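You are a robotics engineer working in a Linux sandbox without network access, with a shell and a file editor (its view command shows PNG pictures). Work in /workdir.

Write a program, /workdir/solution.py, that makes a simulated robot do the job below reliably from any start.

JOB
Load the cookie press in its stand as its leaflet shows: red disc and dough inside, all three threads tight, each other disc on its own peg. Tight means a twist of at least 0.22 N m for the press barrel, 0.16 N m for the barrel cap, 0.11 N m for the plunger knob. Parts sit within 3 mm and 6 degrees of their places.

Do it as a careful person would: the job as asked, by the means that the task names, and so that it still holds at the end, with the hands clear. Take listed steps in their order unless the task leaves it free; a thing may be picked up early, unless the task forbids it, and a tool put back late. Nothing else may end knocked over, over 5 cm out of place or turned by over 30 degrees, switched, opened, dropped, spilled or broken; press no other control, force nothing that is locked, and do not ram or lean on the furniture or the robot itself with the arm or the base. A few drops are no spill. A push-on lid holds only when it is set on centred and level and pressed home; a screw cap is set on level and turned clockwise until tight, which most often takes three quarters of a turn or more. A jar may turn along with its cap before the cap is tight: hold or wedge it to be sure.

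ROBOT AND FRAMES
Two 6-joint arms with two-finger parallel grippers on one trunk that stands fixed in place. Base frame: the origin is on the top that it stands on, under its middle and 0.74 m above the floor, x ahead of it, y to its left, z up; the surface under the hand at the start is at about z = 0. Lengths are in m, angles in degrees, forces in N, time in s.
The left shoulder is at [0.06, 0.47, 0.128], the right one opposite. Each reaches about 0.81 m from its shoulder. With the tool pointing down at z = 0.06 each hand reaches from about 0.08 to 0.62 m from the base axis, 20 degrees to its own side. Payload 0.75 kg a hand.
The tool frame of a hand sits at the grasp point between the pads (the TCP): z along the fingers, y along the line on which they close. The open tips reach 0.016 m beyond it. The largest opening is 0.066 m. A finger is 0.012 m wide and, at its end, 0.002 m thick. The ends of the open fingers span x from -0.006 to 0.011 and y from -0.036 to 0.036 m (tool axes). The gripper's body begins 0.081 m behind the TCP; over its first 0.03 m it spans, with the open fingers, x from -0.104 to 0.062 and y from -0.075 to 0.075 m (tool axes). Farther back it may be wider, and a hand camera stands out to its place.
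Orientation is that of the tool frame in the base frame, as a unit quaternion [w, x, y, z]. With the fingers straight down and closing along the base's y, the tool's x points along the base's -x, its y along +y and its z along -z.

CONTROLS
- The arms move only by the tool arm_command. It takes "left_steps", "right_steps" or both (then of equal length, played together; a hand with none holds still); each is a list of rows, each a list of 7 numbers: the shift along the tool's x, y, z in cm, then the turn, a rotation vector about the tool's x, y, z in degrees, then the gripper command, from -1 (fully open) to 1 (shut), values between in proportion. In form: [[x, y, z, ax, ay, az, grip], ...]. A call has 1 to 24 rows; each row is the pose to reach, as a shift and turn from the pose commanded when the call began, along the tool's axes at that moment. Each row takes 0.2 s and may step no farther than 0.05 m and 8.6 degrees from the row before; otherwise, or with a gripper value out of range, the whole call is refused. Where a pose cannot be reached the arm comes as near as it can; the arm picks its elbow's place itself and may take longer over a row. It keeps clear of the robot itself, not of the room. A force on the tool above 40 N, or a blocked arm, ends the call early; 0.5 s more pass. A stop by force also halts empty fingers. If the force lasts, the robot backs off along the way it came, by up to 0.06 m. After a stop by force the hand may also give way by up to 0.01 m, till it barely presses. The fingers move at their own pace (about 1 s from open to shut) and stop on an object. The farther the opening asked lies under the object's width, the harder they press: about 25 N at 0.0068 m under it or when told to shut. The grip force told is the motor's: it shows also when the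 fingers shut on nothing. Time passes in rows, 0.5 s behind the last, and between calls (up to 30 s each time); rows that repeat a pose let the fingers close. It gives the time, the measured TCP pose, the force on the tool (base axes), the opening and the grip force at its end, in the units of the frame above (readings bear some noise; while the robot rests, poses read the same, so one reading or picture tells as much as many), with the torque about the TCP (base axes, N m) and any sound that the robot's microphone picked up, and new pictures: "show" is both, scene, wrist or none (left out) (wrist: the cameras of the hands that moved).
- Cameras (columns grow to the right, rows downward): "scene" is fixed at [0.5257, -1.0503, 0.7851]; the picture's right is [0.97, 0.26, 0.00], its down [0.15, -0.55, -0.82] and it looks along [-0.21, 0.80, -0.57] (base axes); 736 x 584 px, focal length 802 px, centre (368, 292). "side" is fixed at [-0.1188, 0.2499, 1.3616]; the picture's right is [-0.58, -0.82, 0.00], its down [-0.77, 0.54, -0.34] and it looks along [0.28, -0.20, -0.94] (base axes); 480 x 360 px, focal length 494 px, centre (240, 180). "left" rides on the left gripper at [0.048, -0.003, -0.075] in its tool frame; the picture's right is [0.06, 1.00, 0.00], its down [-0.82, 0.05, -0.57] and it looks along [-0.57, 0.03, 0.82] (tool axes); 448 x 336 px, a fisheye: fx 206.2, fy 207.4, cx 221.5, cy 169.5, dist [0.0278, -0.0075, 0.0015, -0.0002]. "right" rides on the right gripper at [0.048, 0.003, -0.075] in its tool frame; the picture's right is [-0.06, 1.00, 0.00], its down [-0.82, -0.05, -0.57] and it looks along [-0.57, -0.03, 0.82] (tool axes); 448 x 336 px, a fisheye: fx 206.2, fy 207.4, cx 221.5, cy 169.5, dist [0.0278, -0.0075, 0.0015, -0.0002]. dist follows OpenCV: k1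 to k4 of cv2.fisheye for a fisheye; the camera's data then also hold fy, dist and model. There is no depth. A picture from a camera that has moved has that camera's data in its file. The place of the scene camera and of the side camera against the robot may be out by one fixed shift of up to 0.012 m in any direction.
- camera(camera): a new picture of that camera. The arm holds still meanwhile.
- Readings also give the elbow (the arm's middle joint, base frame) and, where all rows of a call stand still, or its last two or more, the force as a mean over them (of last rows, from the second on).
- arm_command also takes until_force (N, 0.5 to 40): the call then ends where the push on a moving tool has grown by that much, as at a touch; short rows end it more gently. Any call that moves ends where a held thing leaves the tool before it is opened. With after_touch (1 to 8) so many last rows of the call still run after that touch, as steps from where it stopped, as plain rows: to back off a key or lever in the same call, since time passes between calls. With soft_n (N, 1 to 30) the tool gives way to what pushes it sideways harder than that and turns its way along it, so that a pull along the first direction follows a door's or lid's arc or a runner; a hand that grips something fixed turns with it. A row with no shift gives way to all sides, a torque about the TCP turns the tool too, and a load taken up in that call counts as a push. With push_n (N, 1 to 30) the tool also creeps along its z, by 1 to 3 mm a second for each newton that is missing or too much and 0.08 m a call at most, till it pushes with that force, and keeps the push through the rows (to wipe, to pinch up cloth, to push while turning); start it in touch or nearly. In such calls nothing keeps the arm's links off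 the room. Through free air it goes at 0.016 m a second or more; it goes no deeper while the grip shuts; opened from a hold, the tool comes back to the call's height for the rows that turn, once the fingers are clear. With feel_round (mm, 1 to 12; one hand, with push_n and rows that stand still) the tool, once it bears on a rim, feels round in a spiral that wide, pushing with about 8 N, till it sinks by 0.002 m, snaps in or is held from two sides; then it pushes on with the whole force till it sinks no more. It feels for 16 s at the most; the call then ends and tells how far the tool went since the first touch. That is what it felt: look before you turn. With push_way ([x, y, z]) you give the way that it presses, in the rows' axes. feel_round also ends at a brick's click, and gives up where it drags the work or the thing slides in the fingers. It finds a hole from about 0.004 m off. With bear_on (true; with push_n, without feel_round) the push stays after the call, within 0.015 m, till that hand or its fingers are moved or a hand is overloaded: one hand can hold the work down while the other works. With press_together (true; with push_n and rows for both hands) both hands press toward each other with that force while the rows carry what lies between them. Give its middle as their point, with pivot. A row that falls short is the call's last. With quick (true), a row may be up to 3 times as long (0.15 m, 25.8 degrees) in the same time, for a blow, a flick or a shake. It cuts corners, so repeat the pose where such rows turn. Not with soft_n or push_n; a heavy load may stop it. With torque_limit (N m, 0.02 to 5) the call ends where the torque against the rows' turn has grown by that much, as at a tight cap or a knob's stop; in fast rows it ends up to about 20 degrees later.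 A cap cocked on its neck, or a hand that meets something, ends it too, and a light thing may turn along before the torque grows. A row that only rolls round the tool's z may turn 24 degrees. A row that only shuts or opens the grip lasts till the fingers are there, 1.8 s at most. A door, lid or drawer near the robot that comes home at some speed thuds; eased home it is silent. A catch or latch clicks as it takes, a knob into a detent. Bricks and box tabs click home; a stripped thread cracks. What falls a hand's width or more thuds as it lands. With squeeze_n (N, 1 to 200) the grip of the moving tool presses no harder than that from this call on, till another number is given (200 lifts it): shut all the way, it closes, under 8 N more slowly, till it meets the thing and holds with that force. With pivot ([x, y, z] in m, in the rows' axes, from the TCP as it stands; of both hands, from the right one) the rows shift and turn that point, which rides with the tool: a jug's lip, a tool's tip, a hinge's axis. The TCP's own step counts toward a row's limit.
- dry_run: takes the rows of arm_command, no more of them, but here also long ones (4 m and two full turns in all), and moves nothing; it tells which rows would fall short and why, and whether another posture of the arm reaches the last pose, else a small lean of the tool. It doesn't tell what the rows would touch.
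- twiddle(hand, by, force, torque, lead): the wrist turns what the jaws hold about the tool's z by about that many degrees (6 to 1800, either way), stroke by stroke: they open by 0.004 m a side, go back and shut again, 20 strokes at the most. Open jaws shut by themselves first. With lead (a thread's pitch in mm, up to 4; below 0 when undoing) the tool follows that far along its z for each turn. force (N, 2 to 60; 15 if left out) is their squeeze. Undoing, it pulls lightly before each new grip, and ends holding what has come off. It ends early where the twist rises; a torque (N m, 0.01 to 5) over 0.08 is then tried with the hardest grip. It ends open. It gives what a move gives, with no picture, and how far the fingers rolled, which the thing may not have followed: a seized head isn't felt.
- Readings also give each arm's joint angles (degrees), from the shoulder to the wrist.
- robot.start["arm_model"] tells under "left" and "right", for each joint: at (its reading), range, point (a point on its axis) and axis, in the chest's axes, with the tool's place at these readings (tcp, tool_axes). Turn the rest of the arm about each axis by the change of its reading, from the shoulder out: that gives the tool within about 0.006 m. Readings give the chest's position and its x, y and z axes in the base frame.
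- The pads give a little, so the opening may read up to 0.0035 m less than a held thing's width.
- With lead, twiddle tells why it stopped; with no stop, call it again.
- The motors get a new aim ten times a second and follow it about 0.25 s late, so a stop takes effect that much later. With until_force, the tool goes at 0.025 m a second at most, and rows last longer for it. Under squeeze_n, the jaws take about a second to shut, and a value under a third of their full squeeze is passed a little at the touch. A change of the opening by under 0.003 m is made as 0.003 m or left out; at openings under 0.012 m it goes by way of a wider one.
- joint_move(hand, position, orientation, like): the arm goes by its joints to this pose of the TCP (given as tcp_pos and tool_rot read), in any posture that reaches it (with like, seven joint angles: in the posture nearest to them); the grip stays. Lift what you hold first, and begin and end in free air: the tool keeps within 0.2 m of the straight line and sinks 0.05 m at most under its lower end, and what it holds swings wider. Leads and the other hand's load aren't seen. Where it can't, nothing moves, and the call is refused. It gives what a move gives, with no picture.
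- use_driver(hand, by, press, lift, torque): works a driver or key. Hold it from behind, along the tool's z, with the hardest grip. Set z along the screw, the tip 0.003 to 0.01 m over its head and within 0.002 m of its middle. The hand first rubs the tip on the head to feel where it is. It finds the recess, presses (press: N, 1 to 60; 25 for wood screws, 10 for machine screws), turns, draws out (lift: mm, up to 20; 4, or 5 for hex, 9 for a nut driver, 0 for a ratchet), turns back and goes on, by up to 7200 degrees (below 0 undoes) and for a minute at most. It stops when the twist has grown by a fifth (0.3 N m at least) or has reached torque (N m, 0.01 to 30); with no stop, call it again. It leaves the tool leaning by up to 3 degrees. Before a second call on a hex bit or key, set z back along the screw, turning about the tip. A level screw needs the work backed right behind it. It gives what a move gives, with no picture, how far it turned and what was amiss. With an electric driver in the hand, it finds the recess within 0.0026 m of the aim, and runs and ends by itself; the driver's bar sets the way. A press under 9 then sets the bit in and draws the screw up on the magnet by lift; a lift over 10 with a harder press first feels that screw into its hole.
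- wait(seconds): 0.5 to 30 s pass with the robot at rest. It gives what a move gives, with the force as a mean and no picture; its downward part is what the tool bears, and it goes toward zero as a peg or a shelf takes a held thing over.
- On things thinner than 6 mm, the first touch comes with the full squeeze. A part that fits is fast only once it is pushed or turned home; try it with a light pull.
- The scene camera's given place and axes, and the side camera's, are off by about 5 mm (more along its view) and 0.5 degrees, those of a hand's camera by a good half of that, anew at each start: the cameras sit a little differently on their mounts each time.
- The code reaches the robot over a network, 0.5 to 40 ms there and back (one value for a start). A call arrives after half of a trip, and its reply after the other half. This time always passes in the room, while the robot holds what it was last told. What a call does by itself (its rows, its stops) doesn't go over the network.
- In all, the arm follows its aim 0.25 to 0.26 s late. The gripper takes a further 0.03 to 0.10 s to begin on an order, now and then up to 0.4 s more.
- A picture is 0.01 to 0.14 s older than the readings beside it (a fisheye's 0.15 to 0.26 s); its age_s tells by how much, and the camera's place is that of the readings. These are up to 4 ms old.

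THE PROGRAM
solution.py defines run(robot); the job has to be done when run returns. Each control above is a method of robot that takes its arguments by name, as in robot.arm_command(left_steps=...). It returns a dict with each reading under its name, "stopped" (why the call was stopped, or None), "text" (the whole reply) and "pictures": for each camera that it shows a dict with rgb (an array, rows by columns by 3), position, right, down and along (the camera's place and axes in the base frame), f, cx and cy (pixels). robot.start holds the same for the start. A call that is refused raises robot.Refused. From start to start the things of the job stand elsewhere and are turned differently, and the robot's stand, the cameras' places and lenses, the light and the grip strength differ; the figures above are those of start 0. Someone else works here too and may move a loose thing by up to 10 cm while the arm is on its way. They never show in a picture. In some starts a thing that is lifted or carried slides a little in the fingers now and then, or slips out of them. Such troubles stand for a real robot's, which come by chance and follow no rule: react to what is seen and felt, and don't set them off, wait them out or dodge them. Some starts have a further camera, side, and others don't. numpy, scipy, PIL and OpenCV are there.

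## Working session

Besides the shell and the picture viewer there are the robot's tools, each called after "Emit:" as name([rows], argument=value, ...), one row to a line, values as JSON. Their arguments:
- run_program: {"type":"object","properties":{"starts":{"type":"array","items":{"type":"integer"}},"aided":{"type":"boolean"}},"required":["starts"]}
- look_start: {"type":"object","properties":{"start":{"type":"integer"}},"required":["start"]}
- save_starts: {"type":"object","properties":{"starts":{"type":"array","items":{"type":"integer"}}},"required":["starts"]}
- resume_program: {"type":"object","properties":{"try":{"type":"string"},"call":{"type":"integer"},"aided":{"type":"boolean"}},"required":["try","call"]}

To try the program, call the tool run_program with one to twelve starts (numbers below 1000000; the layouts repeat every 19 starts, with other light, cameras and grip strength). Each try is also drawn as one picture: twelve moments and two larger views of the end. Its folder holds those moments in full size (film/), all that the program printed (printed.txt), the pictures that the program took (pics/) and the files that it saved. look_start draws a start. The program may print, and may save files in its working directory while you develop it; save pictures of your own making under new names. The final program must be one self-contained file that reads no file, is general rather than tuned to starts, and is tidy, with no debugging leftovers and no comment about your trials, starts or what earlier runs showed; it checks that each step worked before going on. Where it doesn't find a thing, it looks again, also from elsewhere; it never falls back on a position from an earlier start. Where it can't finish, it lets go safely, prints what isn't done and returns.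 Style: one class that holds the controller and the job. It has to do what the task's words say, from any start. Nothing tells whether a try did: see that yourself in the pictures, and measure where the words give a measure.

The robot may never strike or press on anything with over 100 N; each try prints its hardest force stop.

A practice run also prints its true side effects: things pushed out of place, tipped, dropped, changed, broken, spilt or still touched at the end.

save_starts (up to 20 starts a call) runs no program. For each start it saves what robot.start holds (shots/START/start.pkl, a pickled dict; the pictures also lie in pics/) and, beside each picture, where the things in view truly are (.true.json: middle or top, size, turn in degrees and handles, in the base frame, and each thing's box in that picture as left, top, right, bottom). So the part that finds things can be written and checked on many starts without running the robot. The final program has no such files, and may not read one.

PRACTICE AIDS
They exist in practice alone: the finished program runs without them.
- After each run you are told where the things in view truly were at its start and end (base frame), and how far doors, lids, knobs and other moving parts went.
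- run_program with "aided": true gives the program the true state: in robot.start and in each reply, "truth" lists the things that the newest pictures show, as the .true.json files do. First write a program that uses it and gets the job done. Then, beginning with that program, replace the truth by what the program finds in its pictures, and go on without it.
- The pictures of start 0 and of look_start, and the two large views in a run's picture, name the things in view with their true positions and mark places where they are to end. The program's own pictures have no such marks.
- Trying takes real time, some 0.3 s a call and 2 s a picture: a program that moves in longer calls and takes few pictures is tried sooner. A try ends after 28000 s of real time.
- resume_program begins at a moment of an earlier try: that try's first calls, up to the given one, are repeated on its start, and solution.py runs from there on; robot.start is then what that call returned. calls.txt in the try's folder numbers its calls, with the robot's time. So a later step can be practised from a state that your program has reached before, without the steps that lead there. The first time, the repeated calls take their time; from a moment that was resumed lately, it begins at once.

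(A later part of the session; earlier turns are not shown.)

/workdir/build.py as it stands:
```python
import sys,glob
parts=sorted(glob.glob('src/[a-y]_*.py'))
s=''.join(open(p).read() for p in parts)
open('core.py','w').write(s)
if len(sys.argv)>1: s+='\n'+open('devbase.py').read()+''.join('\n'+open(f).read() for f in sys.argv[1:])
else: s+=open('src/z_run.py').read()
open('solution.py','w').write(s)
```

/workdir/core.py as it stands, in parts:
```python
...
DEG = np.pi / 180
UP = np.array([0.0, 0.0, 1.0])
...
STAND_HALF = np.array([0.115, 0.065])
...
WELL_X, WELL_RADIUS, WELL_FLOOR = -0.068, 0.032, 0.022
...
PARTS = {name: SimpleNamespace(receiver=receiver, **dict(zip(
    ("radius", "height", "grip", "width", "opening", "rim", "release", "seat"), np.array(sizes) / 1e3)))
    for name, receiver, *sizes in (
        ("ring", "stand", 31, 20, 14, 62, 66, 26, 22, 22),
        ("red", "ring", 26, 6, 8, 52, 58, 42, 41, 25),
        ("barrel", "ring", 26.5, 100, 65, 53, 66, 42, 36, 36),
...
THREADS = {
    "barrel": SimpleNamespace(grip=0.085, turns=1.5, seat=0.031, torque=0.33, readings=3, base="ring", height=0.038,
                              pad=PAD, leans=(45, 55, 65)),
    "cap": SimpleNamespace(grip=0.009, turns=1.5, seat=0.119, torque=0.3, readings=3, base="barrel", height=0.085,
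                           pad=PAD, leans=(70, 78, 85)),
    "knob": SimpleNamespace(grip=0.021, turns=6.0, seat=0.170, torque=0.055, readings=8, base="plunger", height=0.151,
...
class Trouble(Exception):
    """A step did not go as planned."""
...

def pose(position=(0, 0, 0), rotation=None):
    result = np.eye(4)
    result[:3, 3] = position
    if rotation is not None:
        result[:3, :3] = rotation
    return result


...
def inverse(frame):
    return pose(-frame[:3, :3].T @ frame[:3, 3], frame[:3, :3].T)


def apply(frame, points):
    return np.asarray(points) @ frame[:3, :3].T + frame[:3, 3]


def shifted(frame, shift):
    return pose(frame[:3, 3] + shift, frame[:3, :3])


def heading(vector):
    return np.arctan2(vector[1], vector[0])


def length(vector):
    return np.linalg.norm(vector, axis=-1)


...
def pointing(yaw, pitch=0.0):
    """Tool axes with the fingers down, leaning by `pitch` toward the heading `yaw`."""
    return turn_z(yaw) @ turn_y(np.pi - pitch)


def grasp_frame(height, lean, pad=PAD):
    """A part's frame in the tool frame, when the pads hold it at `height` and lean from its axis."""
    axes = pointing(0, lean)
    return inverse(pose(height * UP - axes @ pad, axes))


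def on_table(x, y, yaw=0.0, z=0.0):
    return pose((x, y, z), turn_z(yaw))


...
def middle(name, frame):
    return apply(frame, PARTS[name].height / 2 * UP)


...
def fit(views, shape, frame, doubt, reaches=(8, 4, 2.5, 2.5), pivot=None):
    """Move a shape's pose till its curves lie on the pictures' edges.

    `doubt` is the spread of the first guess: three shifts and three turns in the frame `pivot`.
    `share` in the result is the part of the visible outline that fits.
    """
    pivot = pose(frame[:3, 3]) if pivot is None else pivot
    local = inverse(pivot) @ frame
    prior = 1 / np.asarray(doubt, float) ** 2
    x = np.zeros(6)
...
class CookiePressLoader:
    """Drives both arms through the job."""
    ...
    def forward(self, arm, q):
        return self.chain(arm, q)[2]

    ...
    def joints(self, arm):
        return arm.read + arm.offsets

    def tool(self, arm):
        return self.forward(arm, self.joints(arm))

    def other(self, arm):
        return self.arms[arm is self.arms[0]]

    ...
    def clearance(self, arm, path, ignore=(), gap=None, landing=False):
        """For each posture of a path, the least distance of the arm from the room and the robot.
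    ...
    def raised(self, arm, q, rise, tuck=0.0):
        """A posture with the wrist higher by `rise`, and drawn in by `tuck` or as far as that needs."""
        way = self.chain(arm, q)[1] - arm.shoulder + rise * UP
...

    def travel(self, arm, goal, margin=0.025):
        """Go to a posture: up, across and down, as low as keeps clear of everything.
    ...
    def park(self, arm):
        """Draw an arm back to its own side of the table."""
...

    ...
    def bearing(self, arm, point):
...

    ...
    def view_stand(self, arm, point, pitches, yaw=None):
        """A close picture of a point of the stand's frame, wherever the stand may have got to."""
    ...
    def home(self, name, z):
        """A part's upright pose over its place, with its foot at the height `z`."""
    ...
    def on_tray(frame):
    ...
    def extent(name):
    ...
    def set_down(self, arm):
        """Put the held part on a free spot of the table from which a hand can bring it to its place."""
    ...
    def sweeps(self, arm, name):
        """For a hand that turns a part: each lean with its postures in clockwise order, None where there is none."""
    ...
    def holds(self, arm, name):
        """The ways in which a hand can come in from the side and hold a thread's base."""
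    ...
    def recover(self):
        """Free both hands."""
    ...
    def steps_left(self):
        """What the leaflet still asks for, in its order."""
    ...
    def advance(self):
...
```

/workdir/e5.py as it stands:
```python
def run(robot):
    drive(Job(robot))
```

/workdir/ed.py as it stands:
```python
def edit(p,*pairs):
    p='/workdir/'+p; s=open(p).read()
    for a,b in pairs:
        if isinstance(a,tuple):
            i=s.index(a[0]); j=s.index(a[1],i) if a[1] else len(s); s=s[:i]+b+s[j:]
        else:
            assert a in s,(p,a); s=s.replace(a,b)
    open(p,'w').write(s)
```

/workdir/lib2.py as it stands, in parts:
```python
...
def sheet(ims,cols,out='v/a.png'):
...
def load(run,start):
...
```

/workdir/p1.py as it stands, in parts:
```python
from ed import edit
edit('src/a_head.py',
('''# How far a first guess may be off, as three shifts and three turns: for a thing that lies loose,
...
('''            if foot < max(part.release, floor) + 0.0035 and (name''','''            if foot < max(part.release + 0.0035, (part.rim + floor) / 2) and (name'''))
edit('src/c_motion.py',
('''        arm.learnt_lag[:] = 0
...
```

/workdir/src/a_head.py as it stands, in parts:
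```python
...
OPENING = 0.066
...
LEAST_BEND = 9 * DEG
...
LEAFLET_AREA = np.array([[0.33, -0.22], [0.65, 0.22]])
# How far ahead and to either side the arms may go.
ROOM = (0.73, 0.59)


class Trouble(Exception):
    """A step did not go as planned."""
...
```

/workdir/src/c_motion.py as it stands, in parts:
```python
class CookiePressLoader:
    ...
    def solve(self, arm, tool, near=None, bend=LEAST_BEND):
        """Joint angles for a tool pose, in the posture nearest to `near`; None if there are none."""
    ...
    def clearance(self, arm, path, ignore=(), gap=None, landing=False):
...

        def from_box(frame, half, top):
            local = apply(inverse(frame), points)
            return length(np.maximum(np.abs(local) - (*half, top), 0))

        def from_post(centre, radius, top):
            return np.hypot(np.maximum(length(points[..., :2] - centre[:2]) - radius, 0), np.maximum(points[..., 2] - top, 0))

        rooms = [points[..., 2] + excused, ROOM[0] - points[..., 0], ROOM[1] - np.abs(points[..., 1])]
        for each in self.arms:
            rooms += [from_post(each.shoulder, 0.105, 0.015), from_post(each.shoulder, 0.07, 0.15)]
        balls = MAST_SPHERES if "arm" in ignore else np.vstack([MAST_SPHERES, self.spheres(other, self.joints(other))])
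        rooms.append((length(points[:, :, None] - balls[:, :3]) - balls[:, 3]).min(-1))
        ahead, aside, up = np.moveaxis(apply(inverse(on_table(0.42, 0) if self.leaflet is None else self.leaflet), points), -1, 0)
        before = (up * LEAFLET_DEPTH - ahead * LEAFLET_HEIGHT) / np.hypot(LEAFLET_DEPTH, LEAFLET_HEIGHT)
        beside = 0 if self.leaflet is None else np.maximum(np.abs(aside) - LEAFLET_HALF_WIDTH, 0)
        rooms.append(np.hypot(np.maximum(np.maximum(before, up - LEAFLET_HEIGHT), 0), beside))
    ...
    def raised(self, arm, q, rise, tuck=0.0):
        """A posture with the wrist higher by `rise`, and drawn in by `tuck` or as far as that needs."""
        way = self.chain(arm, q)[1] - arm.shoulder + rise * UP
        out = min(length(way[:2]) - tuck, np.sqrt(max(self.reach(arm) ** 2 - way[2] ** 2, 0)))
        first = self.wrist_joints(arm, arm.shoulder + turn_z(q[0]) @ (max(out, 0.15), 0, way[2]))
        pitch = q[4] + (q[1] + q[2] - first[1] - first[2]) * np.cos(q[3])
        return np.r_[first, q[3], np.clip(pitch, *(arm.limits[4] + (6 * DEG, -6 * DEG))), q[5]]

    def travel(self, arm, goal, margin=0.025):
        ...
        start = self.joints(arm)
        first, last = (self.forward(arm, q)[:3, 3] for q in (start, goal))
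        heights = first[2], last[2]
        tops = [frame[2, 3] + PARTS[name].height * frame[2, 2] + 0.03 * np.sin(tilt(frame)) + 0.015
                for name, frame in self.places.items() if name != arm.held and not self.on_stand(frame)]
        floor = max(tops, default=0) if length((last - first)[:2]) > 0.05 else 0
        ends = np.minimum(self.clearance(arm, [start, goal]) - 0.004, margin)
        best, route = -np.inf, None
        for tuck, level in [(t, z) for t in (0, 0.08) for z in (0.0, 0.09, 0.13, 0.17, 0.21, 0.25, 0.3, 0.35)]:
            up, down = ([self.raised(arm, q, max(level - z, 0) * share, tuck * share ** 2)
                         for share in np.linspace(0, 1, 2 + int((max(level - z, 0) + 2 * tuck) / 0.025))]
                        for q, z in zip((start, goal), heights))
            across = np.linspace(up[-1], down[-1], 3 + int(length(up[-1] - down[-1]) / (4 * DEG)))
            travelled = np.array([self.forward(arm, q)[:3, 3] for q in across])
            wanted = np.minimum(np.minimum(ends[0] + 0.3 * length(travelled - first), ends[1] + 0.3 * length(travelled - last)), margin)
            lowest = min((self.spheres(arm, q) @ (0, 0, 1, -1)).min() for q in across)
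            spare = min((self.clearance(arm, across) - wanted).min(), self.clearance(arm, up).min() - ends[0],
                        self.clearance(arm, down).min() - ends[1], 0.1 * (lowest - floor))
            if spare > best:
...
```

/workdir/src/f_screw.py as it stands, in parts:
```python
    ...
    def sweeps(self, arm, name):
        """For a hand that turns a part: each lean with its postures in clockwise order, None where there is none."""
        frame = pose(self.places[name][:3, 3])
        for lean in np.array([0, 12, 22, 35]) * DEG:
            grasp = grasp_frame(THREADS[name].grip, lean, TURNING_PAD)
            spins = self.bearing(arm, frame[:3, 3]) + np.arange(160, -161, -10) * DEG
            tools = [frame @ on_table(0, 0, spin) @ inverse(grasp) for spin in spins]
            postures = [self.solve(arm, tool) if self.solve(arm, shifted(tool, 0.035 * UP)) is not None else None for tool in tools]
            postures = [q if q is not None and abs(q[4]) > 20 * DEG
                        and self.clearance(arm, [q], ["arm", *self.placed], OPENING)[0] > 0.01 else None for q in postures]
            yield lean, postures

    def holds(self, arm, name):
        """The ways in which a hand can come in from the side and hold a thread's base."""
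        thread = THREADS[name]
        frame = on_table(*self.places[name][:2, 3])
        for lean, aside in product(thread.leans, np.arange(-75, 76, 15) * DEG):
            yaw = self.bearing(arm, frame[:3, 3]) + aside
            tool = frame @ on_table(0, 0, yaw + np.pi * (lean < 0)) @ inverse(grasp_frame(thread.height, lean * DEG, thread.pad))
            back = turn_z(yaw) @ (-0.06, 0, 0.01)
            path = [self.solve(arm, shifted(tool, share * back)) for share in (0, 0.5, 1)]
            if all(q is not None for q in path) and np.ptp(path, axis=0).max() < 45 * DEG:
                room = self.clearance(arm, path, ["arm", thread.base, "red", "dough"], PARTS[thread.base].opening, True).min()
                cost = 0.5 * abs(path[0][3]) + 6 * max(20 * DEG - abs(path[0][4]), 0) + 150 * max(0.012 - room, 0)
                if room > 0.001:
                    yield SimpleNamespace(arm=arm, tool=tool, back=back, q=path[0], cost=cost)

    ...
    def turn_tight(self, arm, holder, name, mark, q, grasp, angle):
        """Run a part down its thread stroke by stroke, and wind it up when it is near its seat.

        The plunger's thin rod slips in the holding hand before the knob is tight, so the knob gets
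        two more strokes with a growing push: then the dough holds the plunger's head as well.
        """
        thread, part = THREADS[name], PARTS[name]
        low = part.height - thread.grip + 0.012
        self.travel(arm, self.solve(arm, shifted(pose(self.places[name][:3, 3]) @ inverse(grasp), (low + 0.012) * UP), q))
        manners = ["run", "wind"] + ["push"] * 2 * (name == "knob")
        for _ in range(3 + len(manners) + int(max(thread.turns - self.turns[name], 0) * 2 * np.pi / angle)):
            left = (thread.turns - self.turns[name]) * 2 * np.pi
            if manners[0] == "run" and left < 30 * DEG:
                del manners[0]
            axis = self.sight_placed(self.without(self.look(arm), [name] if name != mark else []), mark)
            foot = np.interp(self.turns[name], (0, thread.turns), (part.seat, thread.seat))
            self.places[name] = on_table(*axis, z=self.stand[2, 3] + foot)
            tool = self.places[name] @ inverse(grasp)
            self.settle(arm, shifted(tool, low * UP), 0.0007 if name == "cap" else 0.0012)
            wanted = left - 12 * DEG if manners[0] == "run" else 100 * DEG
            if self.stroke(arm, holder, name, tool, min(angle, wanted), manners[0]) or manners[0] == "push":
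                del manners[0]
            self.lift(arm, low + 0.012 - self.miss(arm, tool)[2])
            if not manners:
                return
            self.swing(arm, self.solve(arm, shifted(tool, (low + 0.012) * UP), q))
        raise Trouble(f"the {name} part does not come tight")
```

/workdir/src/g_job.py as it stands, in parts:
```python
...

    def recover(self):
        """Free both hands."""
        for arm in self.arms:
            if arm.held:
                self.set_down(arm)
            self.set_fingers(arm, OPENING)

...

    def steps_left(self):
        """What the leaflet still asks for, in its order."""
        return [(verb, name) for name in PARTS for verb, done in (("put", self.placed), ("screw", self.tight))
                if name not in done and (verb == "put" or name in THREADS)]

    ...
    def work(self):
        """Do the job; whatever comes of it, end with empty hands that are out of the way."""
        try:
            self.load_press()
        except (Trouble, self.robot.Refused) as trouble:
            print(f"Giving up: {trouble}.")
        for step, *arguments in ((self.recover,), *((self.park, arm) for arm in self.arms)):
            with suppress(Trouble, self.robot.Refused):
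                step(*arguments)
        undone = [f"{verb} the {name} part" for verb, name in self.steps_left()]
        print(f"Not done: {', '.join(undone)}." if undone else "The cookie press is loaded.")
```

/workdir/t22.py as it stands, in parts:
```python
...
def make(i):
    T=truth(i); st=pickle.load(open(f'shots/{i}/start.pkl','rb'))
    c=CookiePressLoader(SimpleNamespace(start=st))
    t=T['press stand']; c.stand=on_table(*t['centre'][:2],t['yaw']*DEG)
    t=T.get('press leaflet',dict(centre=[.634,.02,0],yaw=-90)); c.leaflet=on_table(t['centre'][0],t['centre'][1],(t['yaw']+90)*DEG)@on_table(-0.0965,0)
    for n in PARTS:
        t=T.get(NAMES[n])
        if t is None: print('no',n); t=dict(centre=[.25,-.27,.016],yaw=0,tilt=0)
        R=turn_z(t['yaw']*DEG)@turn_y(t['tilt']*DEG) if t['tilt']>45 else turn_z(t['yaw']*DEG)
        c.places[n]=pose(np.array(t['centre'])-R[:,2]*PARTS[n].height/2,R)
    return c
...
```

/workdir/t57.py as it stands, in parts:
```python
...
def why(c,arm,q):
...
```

```bash
cd /workdir && cat > t58.py <<'EOF'
# kinematic-only rehearsal of the whole job
from lib2 import *
import t22, time, core
class Sim(CookiePressLoader):
    def setq(s,arm,q):
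        arm.read=np.array(q)-arm.offsets; arm.aim=arm.read
        if arm.held: s.places[arm.held]=s.tool(arm)@arm.grasp
    def follow(s,arm,path,free=True,**o):
        if len(path): s.setq(arm,path[-1])
    def swing(s,arm,q,splits=2):
        if q is None: raise Trouble('swing out of reach')
        s.setq(arm,q)
    def press(s,arm,d): pass
    def set_fingers(s,arm,gap,squeeze=200):
        if gap>0: arm.gap=gap; return
        f=sys._getframe(1).f_locals; n=f['name']
        if f.get('holder') is arm: n=THREADS[n].base
        arm.gap=PARTS[n].width-0.001
    def look(s,arm): arm.view=SimpleNamespace(arm=arm); return arm.view
    def without(s,v,n): return v
    def sight(s,v,n,d): return s.places[n].copy()
    def sight_held(s,arm): pass
    def sight_rod(s,arm): return s.places['plunger'][:3,3].copy()
    def stand_has_moved(s,arm): return False
    def track_stand(s,v): return True
    def shows_seated(s,v,n): return True
    def knob_has_caught(s,arm): return True
    def wind_up(s,arm,name,path,p): s.follow(arm,path[:5]); return True
    def barrel_has_caught(s,arm):
        w=s.other(arm); s.view_stand(w,np.array([WELL_X,0,0.06]),(30,15,45,0)); s.park(w)
        return s.barrel_end_known or s.rng.random()<0.5
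    def search(s,arm,name): pass
def make(i,seed):
    c=t22.make(i); c.__class__=Sim; c.rng=rng=np.random.default_rng(seed*100+i)
    if seed:
        for _ in range(200):
            d=rng.uniform(-.1,.1,2)
            if length(d)>.1: continue
            F=shifted(c.stand,np.r_[d,0])
            ok=all(length(np.maximum(np.abs(apply(inverse(F),middle(n,P))[:2])-STAND_HALF,0))>c.extent(n)+(.03 if c.on_tray(P) else .012) for n,P in c.places.items())
            corners=apply(F,[(a*.115,b*.065,0) for a in(-1,1) for b in(-1,1)])
            if ok and apply(inverse(c.leaflet),corners)[:,0].max()<-.01 and length(np.maximum(np.abs(apply(inverse(F),np.zeros(3))[:2])-STAND_HALF,0))>.07: c.stand=F; break
    discs=[F[:2,3] for n,F in c.places.items() if n!='dough' and c.on_tray(F)]
    if len(discs)>1: c.rails=np.linalg.svd(discs-np.mean(discs,axis=0))[2][0]
    return c
def go(i,seed):
    c=make(i,seed); t0=time.time(); msgs=[]
    for a in c.arms: a.calibrated=True
    while c.steps_left():
        st=c.steps_left()[0]
        for k in range(4):
            try: c.recover(); c.advance(); break
            except Trouble as e:
                if 'other end' not in str(e):
                    import traceback; tb=traceback.extract_tb(e.__traceback__); msgs.append(f'{st[0]} {st[1]}: {e} @'+'>'.join(f.name for f in tb[2:]))
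        else: msgs.append('GAVE UP'); break
    print(i,seed,'well',c.home('ring',0)[:2,3].round(2),f'{time.time()-t0:.0f}s',*(f'\n     {m} x{msgs.count(m)}' for m in dict.fromkeys(msgs)),flush=True); return c
if __name__=='__main__':
    for seed in eval(sys.argv[2]):
        for i in eval(sys.argv[1]): go(i,seed)
EOF
python3 build.py && export OMP_NUM_THREADS=1 && (timeout 550 python3 t58.py "range(0,19,2)" "[0]" > o1.txt 2>&1 & timeout 550 python3 t58.py "range(1,19,2)" "[0]" > o2.txt 2>&1; wait; cat o1.txt o2.txt)
```

```text
0 0 well [ 0.27 -0.08] 9s
2 0 well [0.31 0.07] 5s
4 0 well [0.31 0.1 ] 5s
6 0 well [ 0.26 -0.08] 6s
8 0 well [ 0.46 -0.11] 5s
10 0 well [ 0.17 -0.01] 7s 
     screw knob: the right arm has no clear way @screw>travel x4 
     GAVE UP x1
12 0 well [ 0.31 -0.11] 5s
14 0 well [ 0.16 -0.  ] 7s
16 0 well [ 0.15 -0.11] 9s 
     put blue: the right arm has no clear way @put>insert>aim_at_home>view_stand>overlook>travel x1 
     put blue: the right arm has no clear way @set_down>travel x3 
     GAVE UP x1
18 0 well [0.26 0.1 ] 4s 
     screw barrel: the right arm's goal is out of its reach @screw>turn_tight>travel x4 
     GAVE UP x1
1 0 well [ 0.35 -0.05] 6s
3 0 well [0.31 0.05] 6s
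5 0 well [0.3  0.01] 3s 
     screw barrel: the right arm's goal is out of its reach @screw>turn_tight>travel x4 
     GAVE UP x1
7 0 well [0.44 0.03] 5s
9 0 well [ 0.31 -0.02] 5s
11 0 well [0.29 0.04] 5s
13 0 well [ 0.17 -0.06] 7s 
     put cap: the left arm has no clear way @put>insert>aim_at_home>view_stand>overlook>travel x1
15 0 well [ 0.21 -0.  ] 10s 
     put blue: the right arm has no clear way @put>insert>aim_at_home>view_stand>overlook>travel x1 
     put blue: the right arm has no clear way @set_down>travel x3 
     GAVE UP x1
17 0 well [0.31 0.05] 6s
```

```bash
cd /workdir && cat > t59.py <<'EOF'
from t58 import *
from t57 import why
def trav(s,arm,goal,margin=0.025):
    try: CookiePressLoader.travel(s,arm,goal,margin)
    except Trouble as e:
        if goal is not None and not getattr(s,'shown',0)>1:
            s.shown=getattr(s,'shown',0)+1
            print(' ',e,'held',arm.held,'from',sys._getframe(1).f_code.co_name)
            for q in (s.joints(arm),goal):
                print('   ',(q/DEG).round(),s.forward(arm,q)[:3,3].round(3),[why(s,arm,s.raised(arm,q,z)) for z in(0,.025,.05,.075,.1,.15)])
            o=s.other(arm); print('    other',(s.joints(o)/DEG).round(),s.tool(o)[:3,3].round(3))
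        raise
Sim.travel=trav
if __name__=='__main__':
  for seed in eval(sys.argv[2]):
    for i in eval(sys.argv[1]): go(i,seed)
EOF
OMP_NUM_THREADS=1 python3 t59.py "[10,13,15,16]" "[0]"; python3 - <<'EOF'
import pickle
st=pickle.load(open('/workdir/shots/0/start.pkl','rb')); print(st['arm_model']['right']['range'])
EOF
```

```text
  the right arm has no clear way held None from screw
    [ 77.  -9. 101.   0.  58.  -0.] [ 0.16 -0.07  0.25] ['51(room20,sph18)', '53(room2,sph0)', '55(room2,sph0)', '60(room2,sph0)', '66(room2,sph0)', '88(room2,sph0)']
    [ 77.  -3. 149.   0. -51.   0.] [ 0.15 -0.07  0.17] ['33(room18,sph18)', '33(room18,sph18)', '30(room2,sph0)', '10(room2,sph0)', '-6(room2,sph0)', '-28(room2,sph0)']
    other [-15. -24. 106.   0.  98.  -0.] [0.28 0.41 0.27]
  the right arm has no clear way held None from screw
    [ 77.  -9. 101.   0.  58.  -0.] [ 0.16 -0.07  0.25] ['51(room20,sph18)', '53(room2,sph0)', '55(room2,sph0)', '60(room2,sph0)', '66(room2,sph0)', '88(room2,sph0)']
    [ 77.  -3. 149.   0. -51.   0.] [ 0.15 -0.07  0.17] ['33(room18,sph18)', '33(room18,sph18)', '30(room2,sph0)', '10(room2,sph0)', '-6(room2,sph0)', '-28(room2,sph0)']
    other [-15. -24. 106.   0.  98.  -0.] [0.28 0.41 0.27]
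10 0 well [ 0.17 -0.01] 7s 
     screw knob: the right arm has no clear way @screw>trav>travel x4 
     GAVE UP x1
  the left arm has no clear way held cap from overlook
    [-42. -18. 141.   1.  42.  -4.] [0.26 0.29 0.07] ['38(room2,sph0)', '28(room2,sph0)', '20(room2,sph0)', '15(room2,sph0)', '11(room2,sph0)', '8(room2,sph0)']
    [-89.  34.  49.   4.  83. -14.] [ 0.09 -0.09  0.19] ['30(room18,sph20)', '43(room18,sph18)', '59(room18,sph18)', '77(room7,sph25)', '73(room7,sph25)', '70(room7,sph25)']
    other [ 15. -24. 106.  -0.  98.   0.] [ 0.28 -0.41  0.27]
13 0 well [ 0.17 -0.06] 7s 
     put cap: the left arm has no clear way @put>insert>aim_at_home>view_stand>overlook>trav>travel x1
  the right arm has no clear way held blue from overlook
    [109. -14. 137.  -7.  70. 156.] [ 0.02 -0.28  0.08] ['32(room2,sph0)', '18(room2,sph0)', '7(room2,sph0)', '-1(room2,sph0)', '-7(room2,sph0)', '-12(room2,sph0)']
    [53. 22. 81.  0. 77. -7.] [ 0.34 -0.1   0.12] ['67(room20,sph12)', '75(room20,sph12)', '85(room20,sph26)', '93(room20,sph22)', '100(room20,sph22)', '127(room20,sph20)']
    other [-15. -24. 106.   0.  98.  -0.] [0.28 0.41 0.27]
  the right arm has no clear way held blue from set_down
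    [109. -14. 137.  -7.  70. 156.] [ 0.02 -0.28  0.08] ['32(room2,sph0)', '18(room2,sph0)', '7(room2,sph0)', '-1(room2,sph0)', '-7(room2,sph0)', '-12(room2,sph0)']
    [59. 32. 76.  0. 57. -1.] [0.34 0.   0.06] ['29(room19,sph12)', '31(room18,sph12)', '35(room20,sph12)', '43(room20,sph12)', '48(room20,sph24)', '70(room20,sph24)']
    other [-15. -24. 106.   0.  98.  -0.] [0.28 0.41 0.27]
15 0 well [ 0.21 -0.  ] 10s 
     put blue: the right arm has no clear way @put>insert>aim_at_home>view_stand>overlook>trav>travel x1 
     put blue: the right arm has no clear way @set_down>trav>travel x3 
     GAVE UP x1
  the right arm has no clear way held blue from overlook
    [ 72. -19. 140.  -0.  59.  46.] [ 0.13 -0.26  0.08] ['7(room2,sph0)', '-7(room2,sph0)', '-17(room2,sph0)', '-24(room2,sph0)', '-29(room2,sph0)', '-32(room2,sph0)']
    [ 62.  33.  62.   0.  85. -25.] [ 0.3  -0.02  0.12] ['48(room13,sph34)', '73(room13,sph34)', '98(room13,sph34)', '107(room20,sph24)', '118(room20,sph24)', '130(room20,sph18)']
    other [-15. -24. 106.   0.  98.  -0.] [0.28 0.41 0.27]
  the right arm has no clear way held blue from set_down
    [ 72. -19. 140.  -0.  59.  46.] [ 0.13 -0.26  0.08] ['7(room2,sph0)', '-7(room2,sph0)', '-17(room2,sph0)', '-24(room2,sph0)', '-29(room2,sph0)', '-32(room2,sph0)']
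    [79. 36. 69. -0. 76.  4.] [0.16 0.03 0.06] ['38(room10,sph28)', '53(room11,sph28)', '58(room18,sph13)', '62(room20,sph13)', '70(room20,sph13)', '92(room20,sph35)']
    other [-15. -24. 106.   0.  98.  -0.] [0.28 0.41 0.27]
16 0 well [ 0.15 -0.11] 8s 
     put blue: the right arm has no clear way @put>insert>aim_at_home>view_stand>overlook>trav>travel x1 
     put blue: the right arm has no clear way @set_down>trav>travel x3 
     GAVE UP x1
[[-175.0, 175.0], [-104.0, 70.0], [0.0, 0.0], [2.0, 178.0], [-175.0, 175.0], [-105.0, 126.0], [-175.0, 175.0]]
```

View /workdir/start0/pics/000_scene.png

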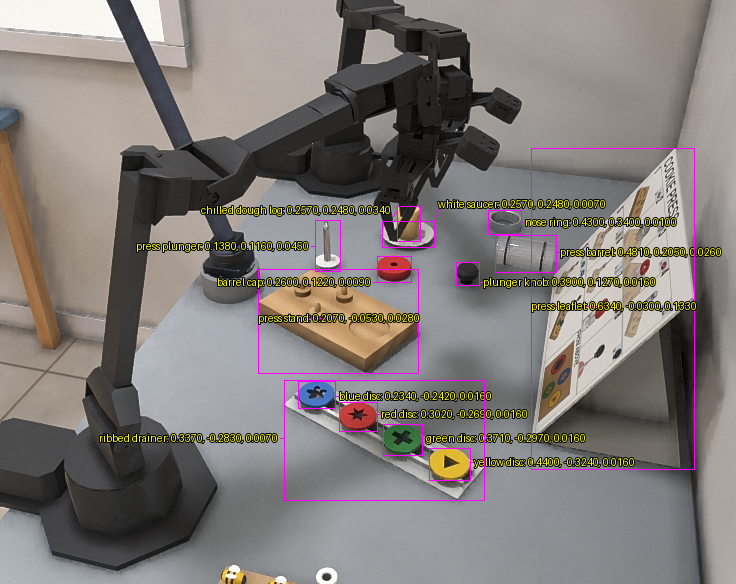

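View /workdir/start0/pics/000_side.png

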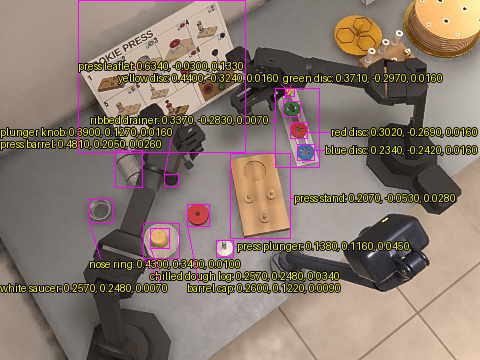

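```bash
cd /workdir && python3 - <<'EOF'
from lib2 import *
ims=[]
for i in range(19):
    st=pickle.load(open(f'shots/{i}/start.pkl','rb')); p=st['pictures']['scene']; print(i,np.round(p['position'],2),list(st['pictures']))
    im=cv2.resize(p['rgb'],(368,292),interpolation=cv2.INTER_AREA).copy(); cv2.putText(im,str(i),(3,16),0,.6,(255,255,0),2); ims.append(im)
sheet(ims,5)
EOF
```

```text
0 [ 0.53 -1.05  0.79] ['scene', 'right', 'left', 'side']
1 [-0.22  0.49  1.18] ['scene', 'right', 'left', 'side']
2 [-0.09 -0.96  1.44] ['scene', 'right', 'left', 'side']
3 [-0.51 -0.74  0.76] ['scene', 'right', 'left', 'side']
4 [ 0.14 -1.28  1.09] ['scene', 'right', 'left', 'side']
5 [-0.21 -0.36  0.89] ['scene', 'right', 'left', 'side']
6 [-0.43 -0.48  1.11] ['scene', 'right', 'left', 'side']
7 [ 0.37 -0.94  0.88] ['scene', 'right', 'left', 'side']
8 [-0.5  -1.49  1.42] ['scene', 'right', 'left', 'side']
9 [ 0.32 -0.8   0.71] ['scene', 'right', 'left', 'side']
10 [-0.56 -0.7   0.81] ['scene', 'right', 'left', 'side']
11 [-0.05 -0.8   0.97] ['scene', 'right', 'left', 'side']
12 [0.56 0.49 0.85] ['scene', 'right', 'left', 'side']
13 [ 0.02 -0.74  1.07] ['scene', 'right', 'left', 'side']
14 [ 0.39 -0.98  0.89] ['scene', 'right', 'left', 'side']
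15 [-0.27 -0.63  0.85] ['scene', 'right', 'left', 'side']
16 [-0.25 -0.39  0.84] ['scene', 'right', 'left', 'side']
17 [0.09 0.55 0.86] ['scene', 'right', 'left', 'side']
18 [-0.69 -1.    1.07] ['scene', 'right', 'left', 'side']
```

View /workdir/v/a.png

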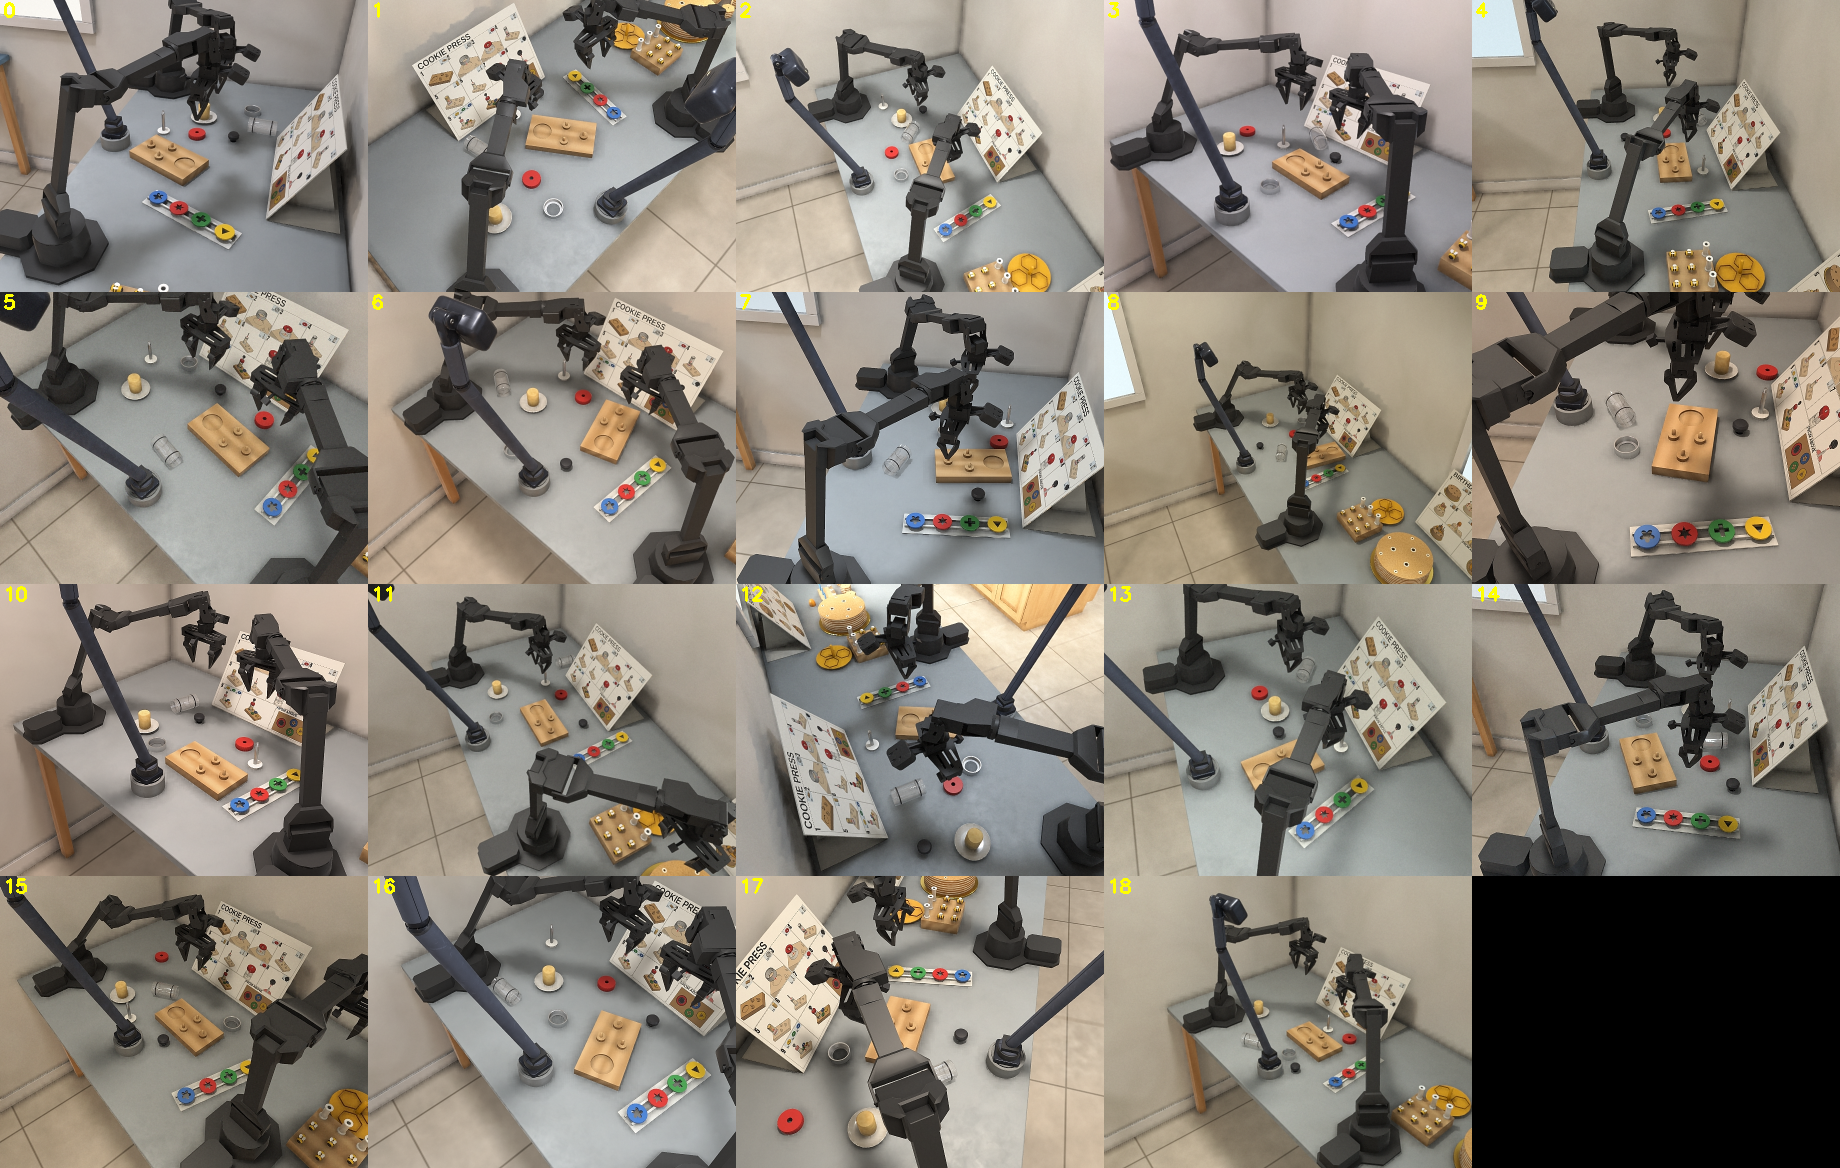

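```bash
cd /workdir && python3 - <<'EOF'
from ed import edit
edit('src/a_head.py',("# How far ahead and to either side the arms may go.\nROOM","# The table stands in a corner: how far ahead and to the left the arms may go.\nROOM"))
edit('src/c_motion.py',("ROOM[1] - np.abs(points[..., 1])","ROOM[1] - points[..., 1]"),
 ("for t in (0, 0.08) for z","for t in (0, 0.08, -0.05) for z"),
 ("""tuck * share ** 2)
                         for share in np.linspace(0, 1, 2 + int((max(level - z, 0) + 2 * tuck) / 0.025))]""",
  """tuck * share ** (2 if tuck > 0 else 1))
                         for share in np.linspace(0, 1, 2 + int((max(level - z, 0) + 2 * abs(tuck)) / 0.025))]"""),
 ("and drawn in by `tuck` or as far as that needs.","and drawn in by `tuck` (below 0: out) or as far as that needs."))
edit('src/f_screw.py',("self.solve(arm, shifted(tool, 0.035 * UP)) is not None","self.solve(arm, shifted(tool, 0.045 * UP)) is not None"),
 ("(low + 0.012) * UP), q))\n        manners","(low + 0.012) * UP), q, bend=0.5 * LEAST_BEND))\n        manners"),
 ("self.solve(arm, shifted(tool, (low + 0.012) * UP), q))","self.solve(arm, shifted(tool, (low + 0.012) * UP), q, bend=0.5 * LEAST_BEND))"))
EOF
python3 build.py && export OMP_NUM_THREADS=1 && (timeout 560 python3 t59.py "range(0,19,2)" "range(6)" > o1.txt 2>&1 & timeout 560 python3 t59.py "range(1,19,2)" "range(6)" > o2.txt 2>&1; wait; cat o1.txt o2.txt | grep -v 's$' | cut -c1-220; cat o1.txt o2.txt | grep -c 's$')
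```

```text
12 1 well [ 0.38 -0.16] 2s 
     screw barrel: the hands cannot get at the barrel part together @screw>choose_screwing x4 
     GAVE UP x1
18 1 well [0.25 0.18] 3s 
     screw barrel: the hands cannot get at the barrel part together @screw>choose_screwing x4 
     GAVE UP x1
  the right arm has no clear way held None from park
    [ 83.  -4. 170.   0. -51.   0.] [ 0.09 -0.18  0.06] ['6(room14,sph18)', '9(room16,sph18)', '9(room16,sph18)', '9(room16,sph18)', '17(room16,sph18)', '-7(room7,sph18)']
    [ 15. -24. 106.  -0.  98.   0.] [ 0.28 -0.41  0.27] ['94(room9,sph19)', '119(room9,sph18)', '144(room9,sph18)', '169(room9,sph18)', '194(room9,sph18)', '234(room9,sph1)']
    other [-89.  34.  49.   9.  77. -24.] [ 0.1  -0.11  0.2 ]
  the right arm has no clear way held None from park
    [ 83.  -4. 170.   0. -51.   0.] [ 0.09 -0.18  0.06] ['6(room14,sph18)', '9(room16,sph18)', '9(room16,sph18)', '9(room16,sph18)', '17(room16,sph18)', '-7(room7,sph18)']
    [ 15. -24. 106.  -0.  98.   0.] [ 0.28 -0.41  0.27] ['94(room9,sph19)', '119(room9,sph18)', '144(room9,sph18)', '169(room9,sph18)', '194(room9,sph18)', '234(room9,sph1)']
    other [-89.  34.  49.   9.  77. -24.] [ 0.1  -0.11  0.2 ]
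13 4 well [ 0.1  -0.12] 3s 
     put dough: the right arm has no clear way @put>take>park>trav>travel x4 
     GAVE UP x1
111
```

```bash
cd /workdir && cat > t60.py <<'EOF'
from t58 import *
from t57 import why
for i,seed in((12,1),(18,1)):
    c=go(i,seed); print('yaw',heading(c.stand[:,0])/DEG,c.stand[:2,3])
    for arm in c.arms:
        print(arm.name,'holds',len(list(c.holds(arm,'barrel'))),'sweeps',[(round(l/DEG),sum(q is not None for q in p)) for l,p in c.sweeps(arm,'barrel')])
        th=THREADS['barrel']; frame=on_table(*c.places['barrel'][:2,3]); arm.gap=.066
        P=c.places; c.places={k:v for k,v in P.items() if k not in('ring','red')}; o=c.other(arm); c.setq(o,c.solve(o, pose(o.shoulder + (0.22, -0.06 * o.side, 0.14), pointing(-15 * DEG * o.side))))
        for lean in th.leans:
            out=[]
            for aside in np.arange(-75,76,15)*DEG:
                yaw=c.bearing(arm,frame[:3,3])+aside
                tool = frame @ on_table(0, 0, yaw) @ inverse(grasp_frame(th.height, lean * DEG, th.pad)); q=c.solve(arm,tool)
                out.append('-' if q is None else f'{c.clearance(arm,[q],["arm"],.066,True)[0]*1e3:.0f}')
            print('  ',lean,out)
        c.places=P
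EOF
OMP_NUM_THREADS=1 python3 t60.py
```

```text
12 1 well [ 0.38 -0.16] 2s 
     screw barrel: the hands cannot get at the barrel part together @screw>choose_screwing x4 
     GAVE UP x1
yaw 151.0 [ 0.32 -0.12]
left holds 0 sweeps [(0, 0), (12, 0), (22, 0), (35, 0)]
   45 ['-', '-', '-', '3', '4', '-0', '-2', '4', '-', '-', '-']
   55 ['-', '-', '-10', '-6', '-1', '-6', '-15', '1', '-8', '-', '-']
   65 ['-', '-', '-25', '-15', '-10', '-10', '-15', '-8', '-15', '-', '-']
right holds 15 sweeps [(0, 33), (12, 33), (22, 33), (35, 27)]
   45 ['4', '-2', '-2', '4', '4', '3', '4', '4', '4', '5', '4']
   55 ['3', '-11', '-13', '3', '-5', '-5', '4', '4', '4', '4', '5']
   65 ['-7', '-15', '-15', '-6', '-15', '-14', '3', '4', '4', '4', '4']
18 1 well [0.25 0.18] 3s 
     screw barrel: the hands cannot get at the barrel part together @screw>choose_screwing x4 
     GAVE UP x1
yaw -93.0 [0.25 0.11]
left holds 24 sweeps [(0, 33), (12, 33), (22, 33), (35, 33)]
   45 ['4', '4', '4', '4', '4', '4', '4', '4', '4', '4', '3']
   55 ['4', '4', '4', '4', '4', '5', '4', '4', '4', '0', '-6']
   65 ['4', '4', '4', '4', '4', '4', '4', '4', '4', '-3', '-15']
right holds 0 sweeps [(0, 0), (12, 0), (22, 0), (35, 5)]
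   45 ['-', '-', '4', '4', '-2', '-2', '4', '-2', '-1', '-', '-']
   55 ['-', '-', '-5', '3', '-13', '-11', '3', '-15', '-9', '-', '-']
   65 ['-', '-', '-15', '-6', '-15', '-15', '-7', '-15', '-13', '-', '-']
```

```bash
cd /workdir && python3 - <<'EOF'
from ed import edit
edit('src/f_screw.py',("for lean, aside in product(thread.leans, np.arange(-75, 76, 15) * DEG):","for lean, aside, climb in product(thread.leans, np.arange(-75, 76, 15) * DEG, (0.01, 0.035)):"),
("@ (-0.06, 0, 0.01)","@ (-0.06, 0, climb)"),
("+ 150 * max(0.012 - room, 0)\n","+ 150 * max(0.012 - room, 0) + 20 * climb\n"))
edit('src/g_job.py',(("    def recover(self):","    def steps_left"),'''    def withdraw(self):
        """Free both hands and draw them back, the higher one first."""
        for arm in self.arms:
            if arm.held:
                self.set_down(arm)
            self.set_fingers(arm, OPENING)
        for arm in sorted(self.arms, key=lambda each: -self.tool(each)[2, 3]):
            with suppress(Trouble):
                self.park(arm)

    def attempt(self, step):
        """Do a step, and after trouble withdraw and begin it again."""
        for number in range(1, ATTEMPTS + 1):
            try:
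                if number > 1:
                    self.withdraw()
                return step()
            except (Trouble, self.robot.Refused) as trouble:
                if number == ATTEMPTS:
                    raise
                print(f"Trying again: {trouble}.")

'''),
(("        for step, *arguments in","        undone ="),'''        with suppress(Trouble, self.robot.Refused):
            self.withdraw()
'''))
edit('src/a_head.py',("ROOM = (0.73, 0.59)\n","ROOM = (0.73, 0.59)\n\nATTEMPTS = 8\n"))
edit('t58.py',("try: c.recover(); c.advance(); break","try: k and c.withdraw(); c.advance(); break"))
EOF
python3 build.py && export OMP_NUM_THREADS=1 && (timeout 570 python3 t59.py "range(0,19,2)" "range(8)" > o1.txt 2>&1 & timeout 570 python3 t59.py "range(1,19,2)" "range(8)" > o2.txt 2>&1; wait; cat o1.txt o2.txt | grep -v 's$' | cut -c1-220; cat o1.txt o2.txt | grep -c 's$')
```

```text
12 1 well [ 0.38 -0.16] 5s 
     put knob: the left hand cannot bring the knob part to its place @put>insert>aim_at_home x1
  the right arm has no clear way held None from park
    [ 83.  -4. 170.   0. -51.   0.] [ 0.09 -0.18  0.06] ['6(room14,sph18)', '9(room16,sph18)', '9(room16,sph18)', '9(room16,sph18)', '17(room16,sph18)', '-7(room7,sph18)']
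    [ 15. -24. 106.  -0.  98.   0.] [ 0.28 -0.41  0.27] ['94(room9,sph19)', '119(room9,sph18)', '144(room9,sph18)', '169(room9,sph18)', '194(room9,sph18)', '234(room9,sph1)']
    other [-89.  34.  49.   9.  77. -24.] [ 0.1  -0.11  0.2 ]
13 4 well [ 0.1  -0.12] 5s 
     put dough: the right arm has no clear way @put>take>park>trav>travel x1
150
```

```bash
cd /workdir && python3 build.py x2.py e5.py && python3 -c "import solution"
```

```text
(no output)
```

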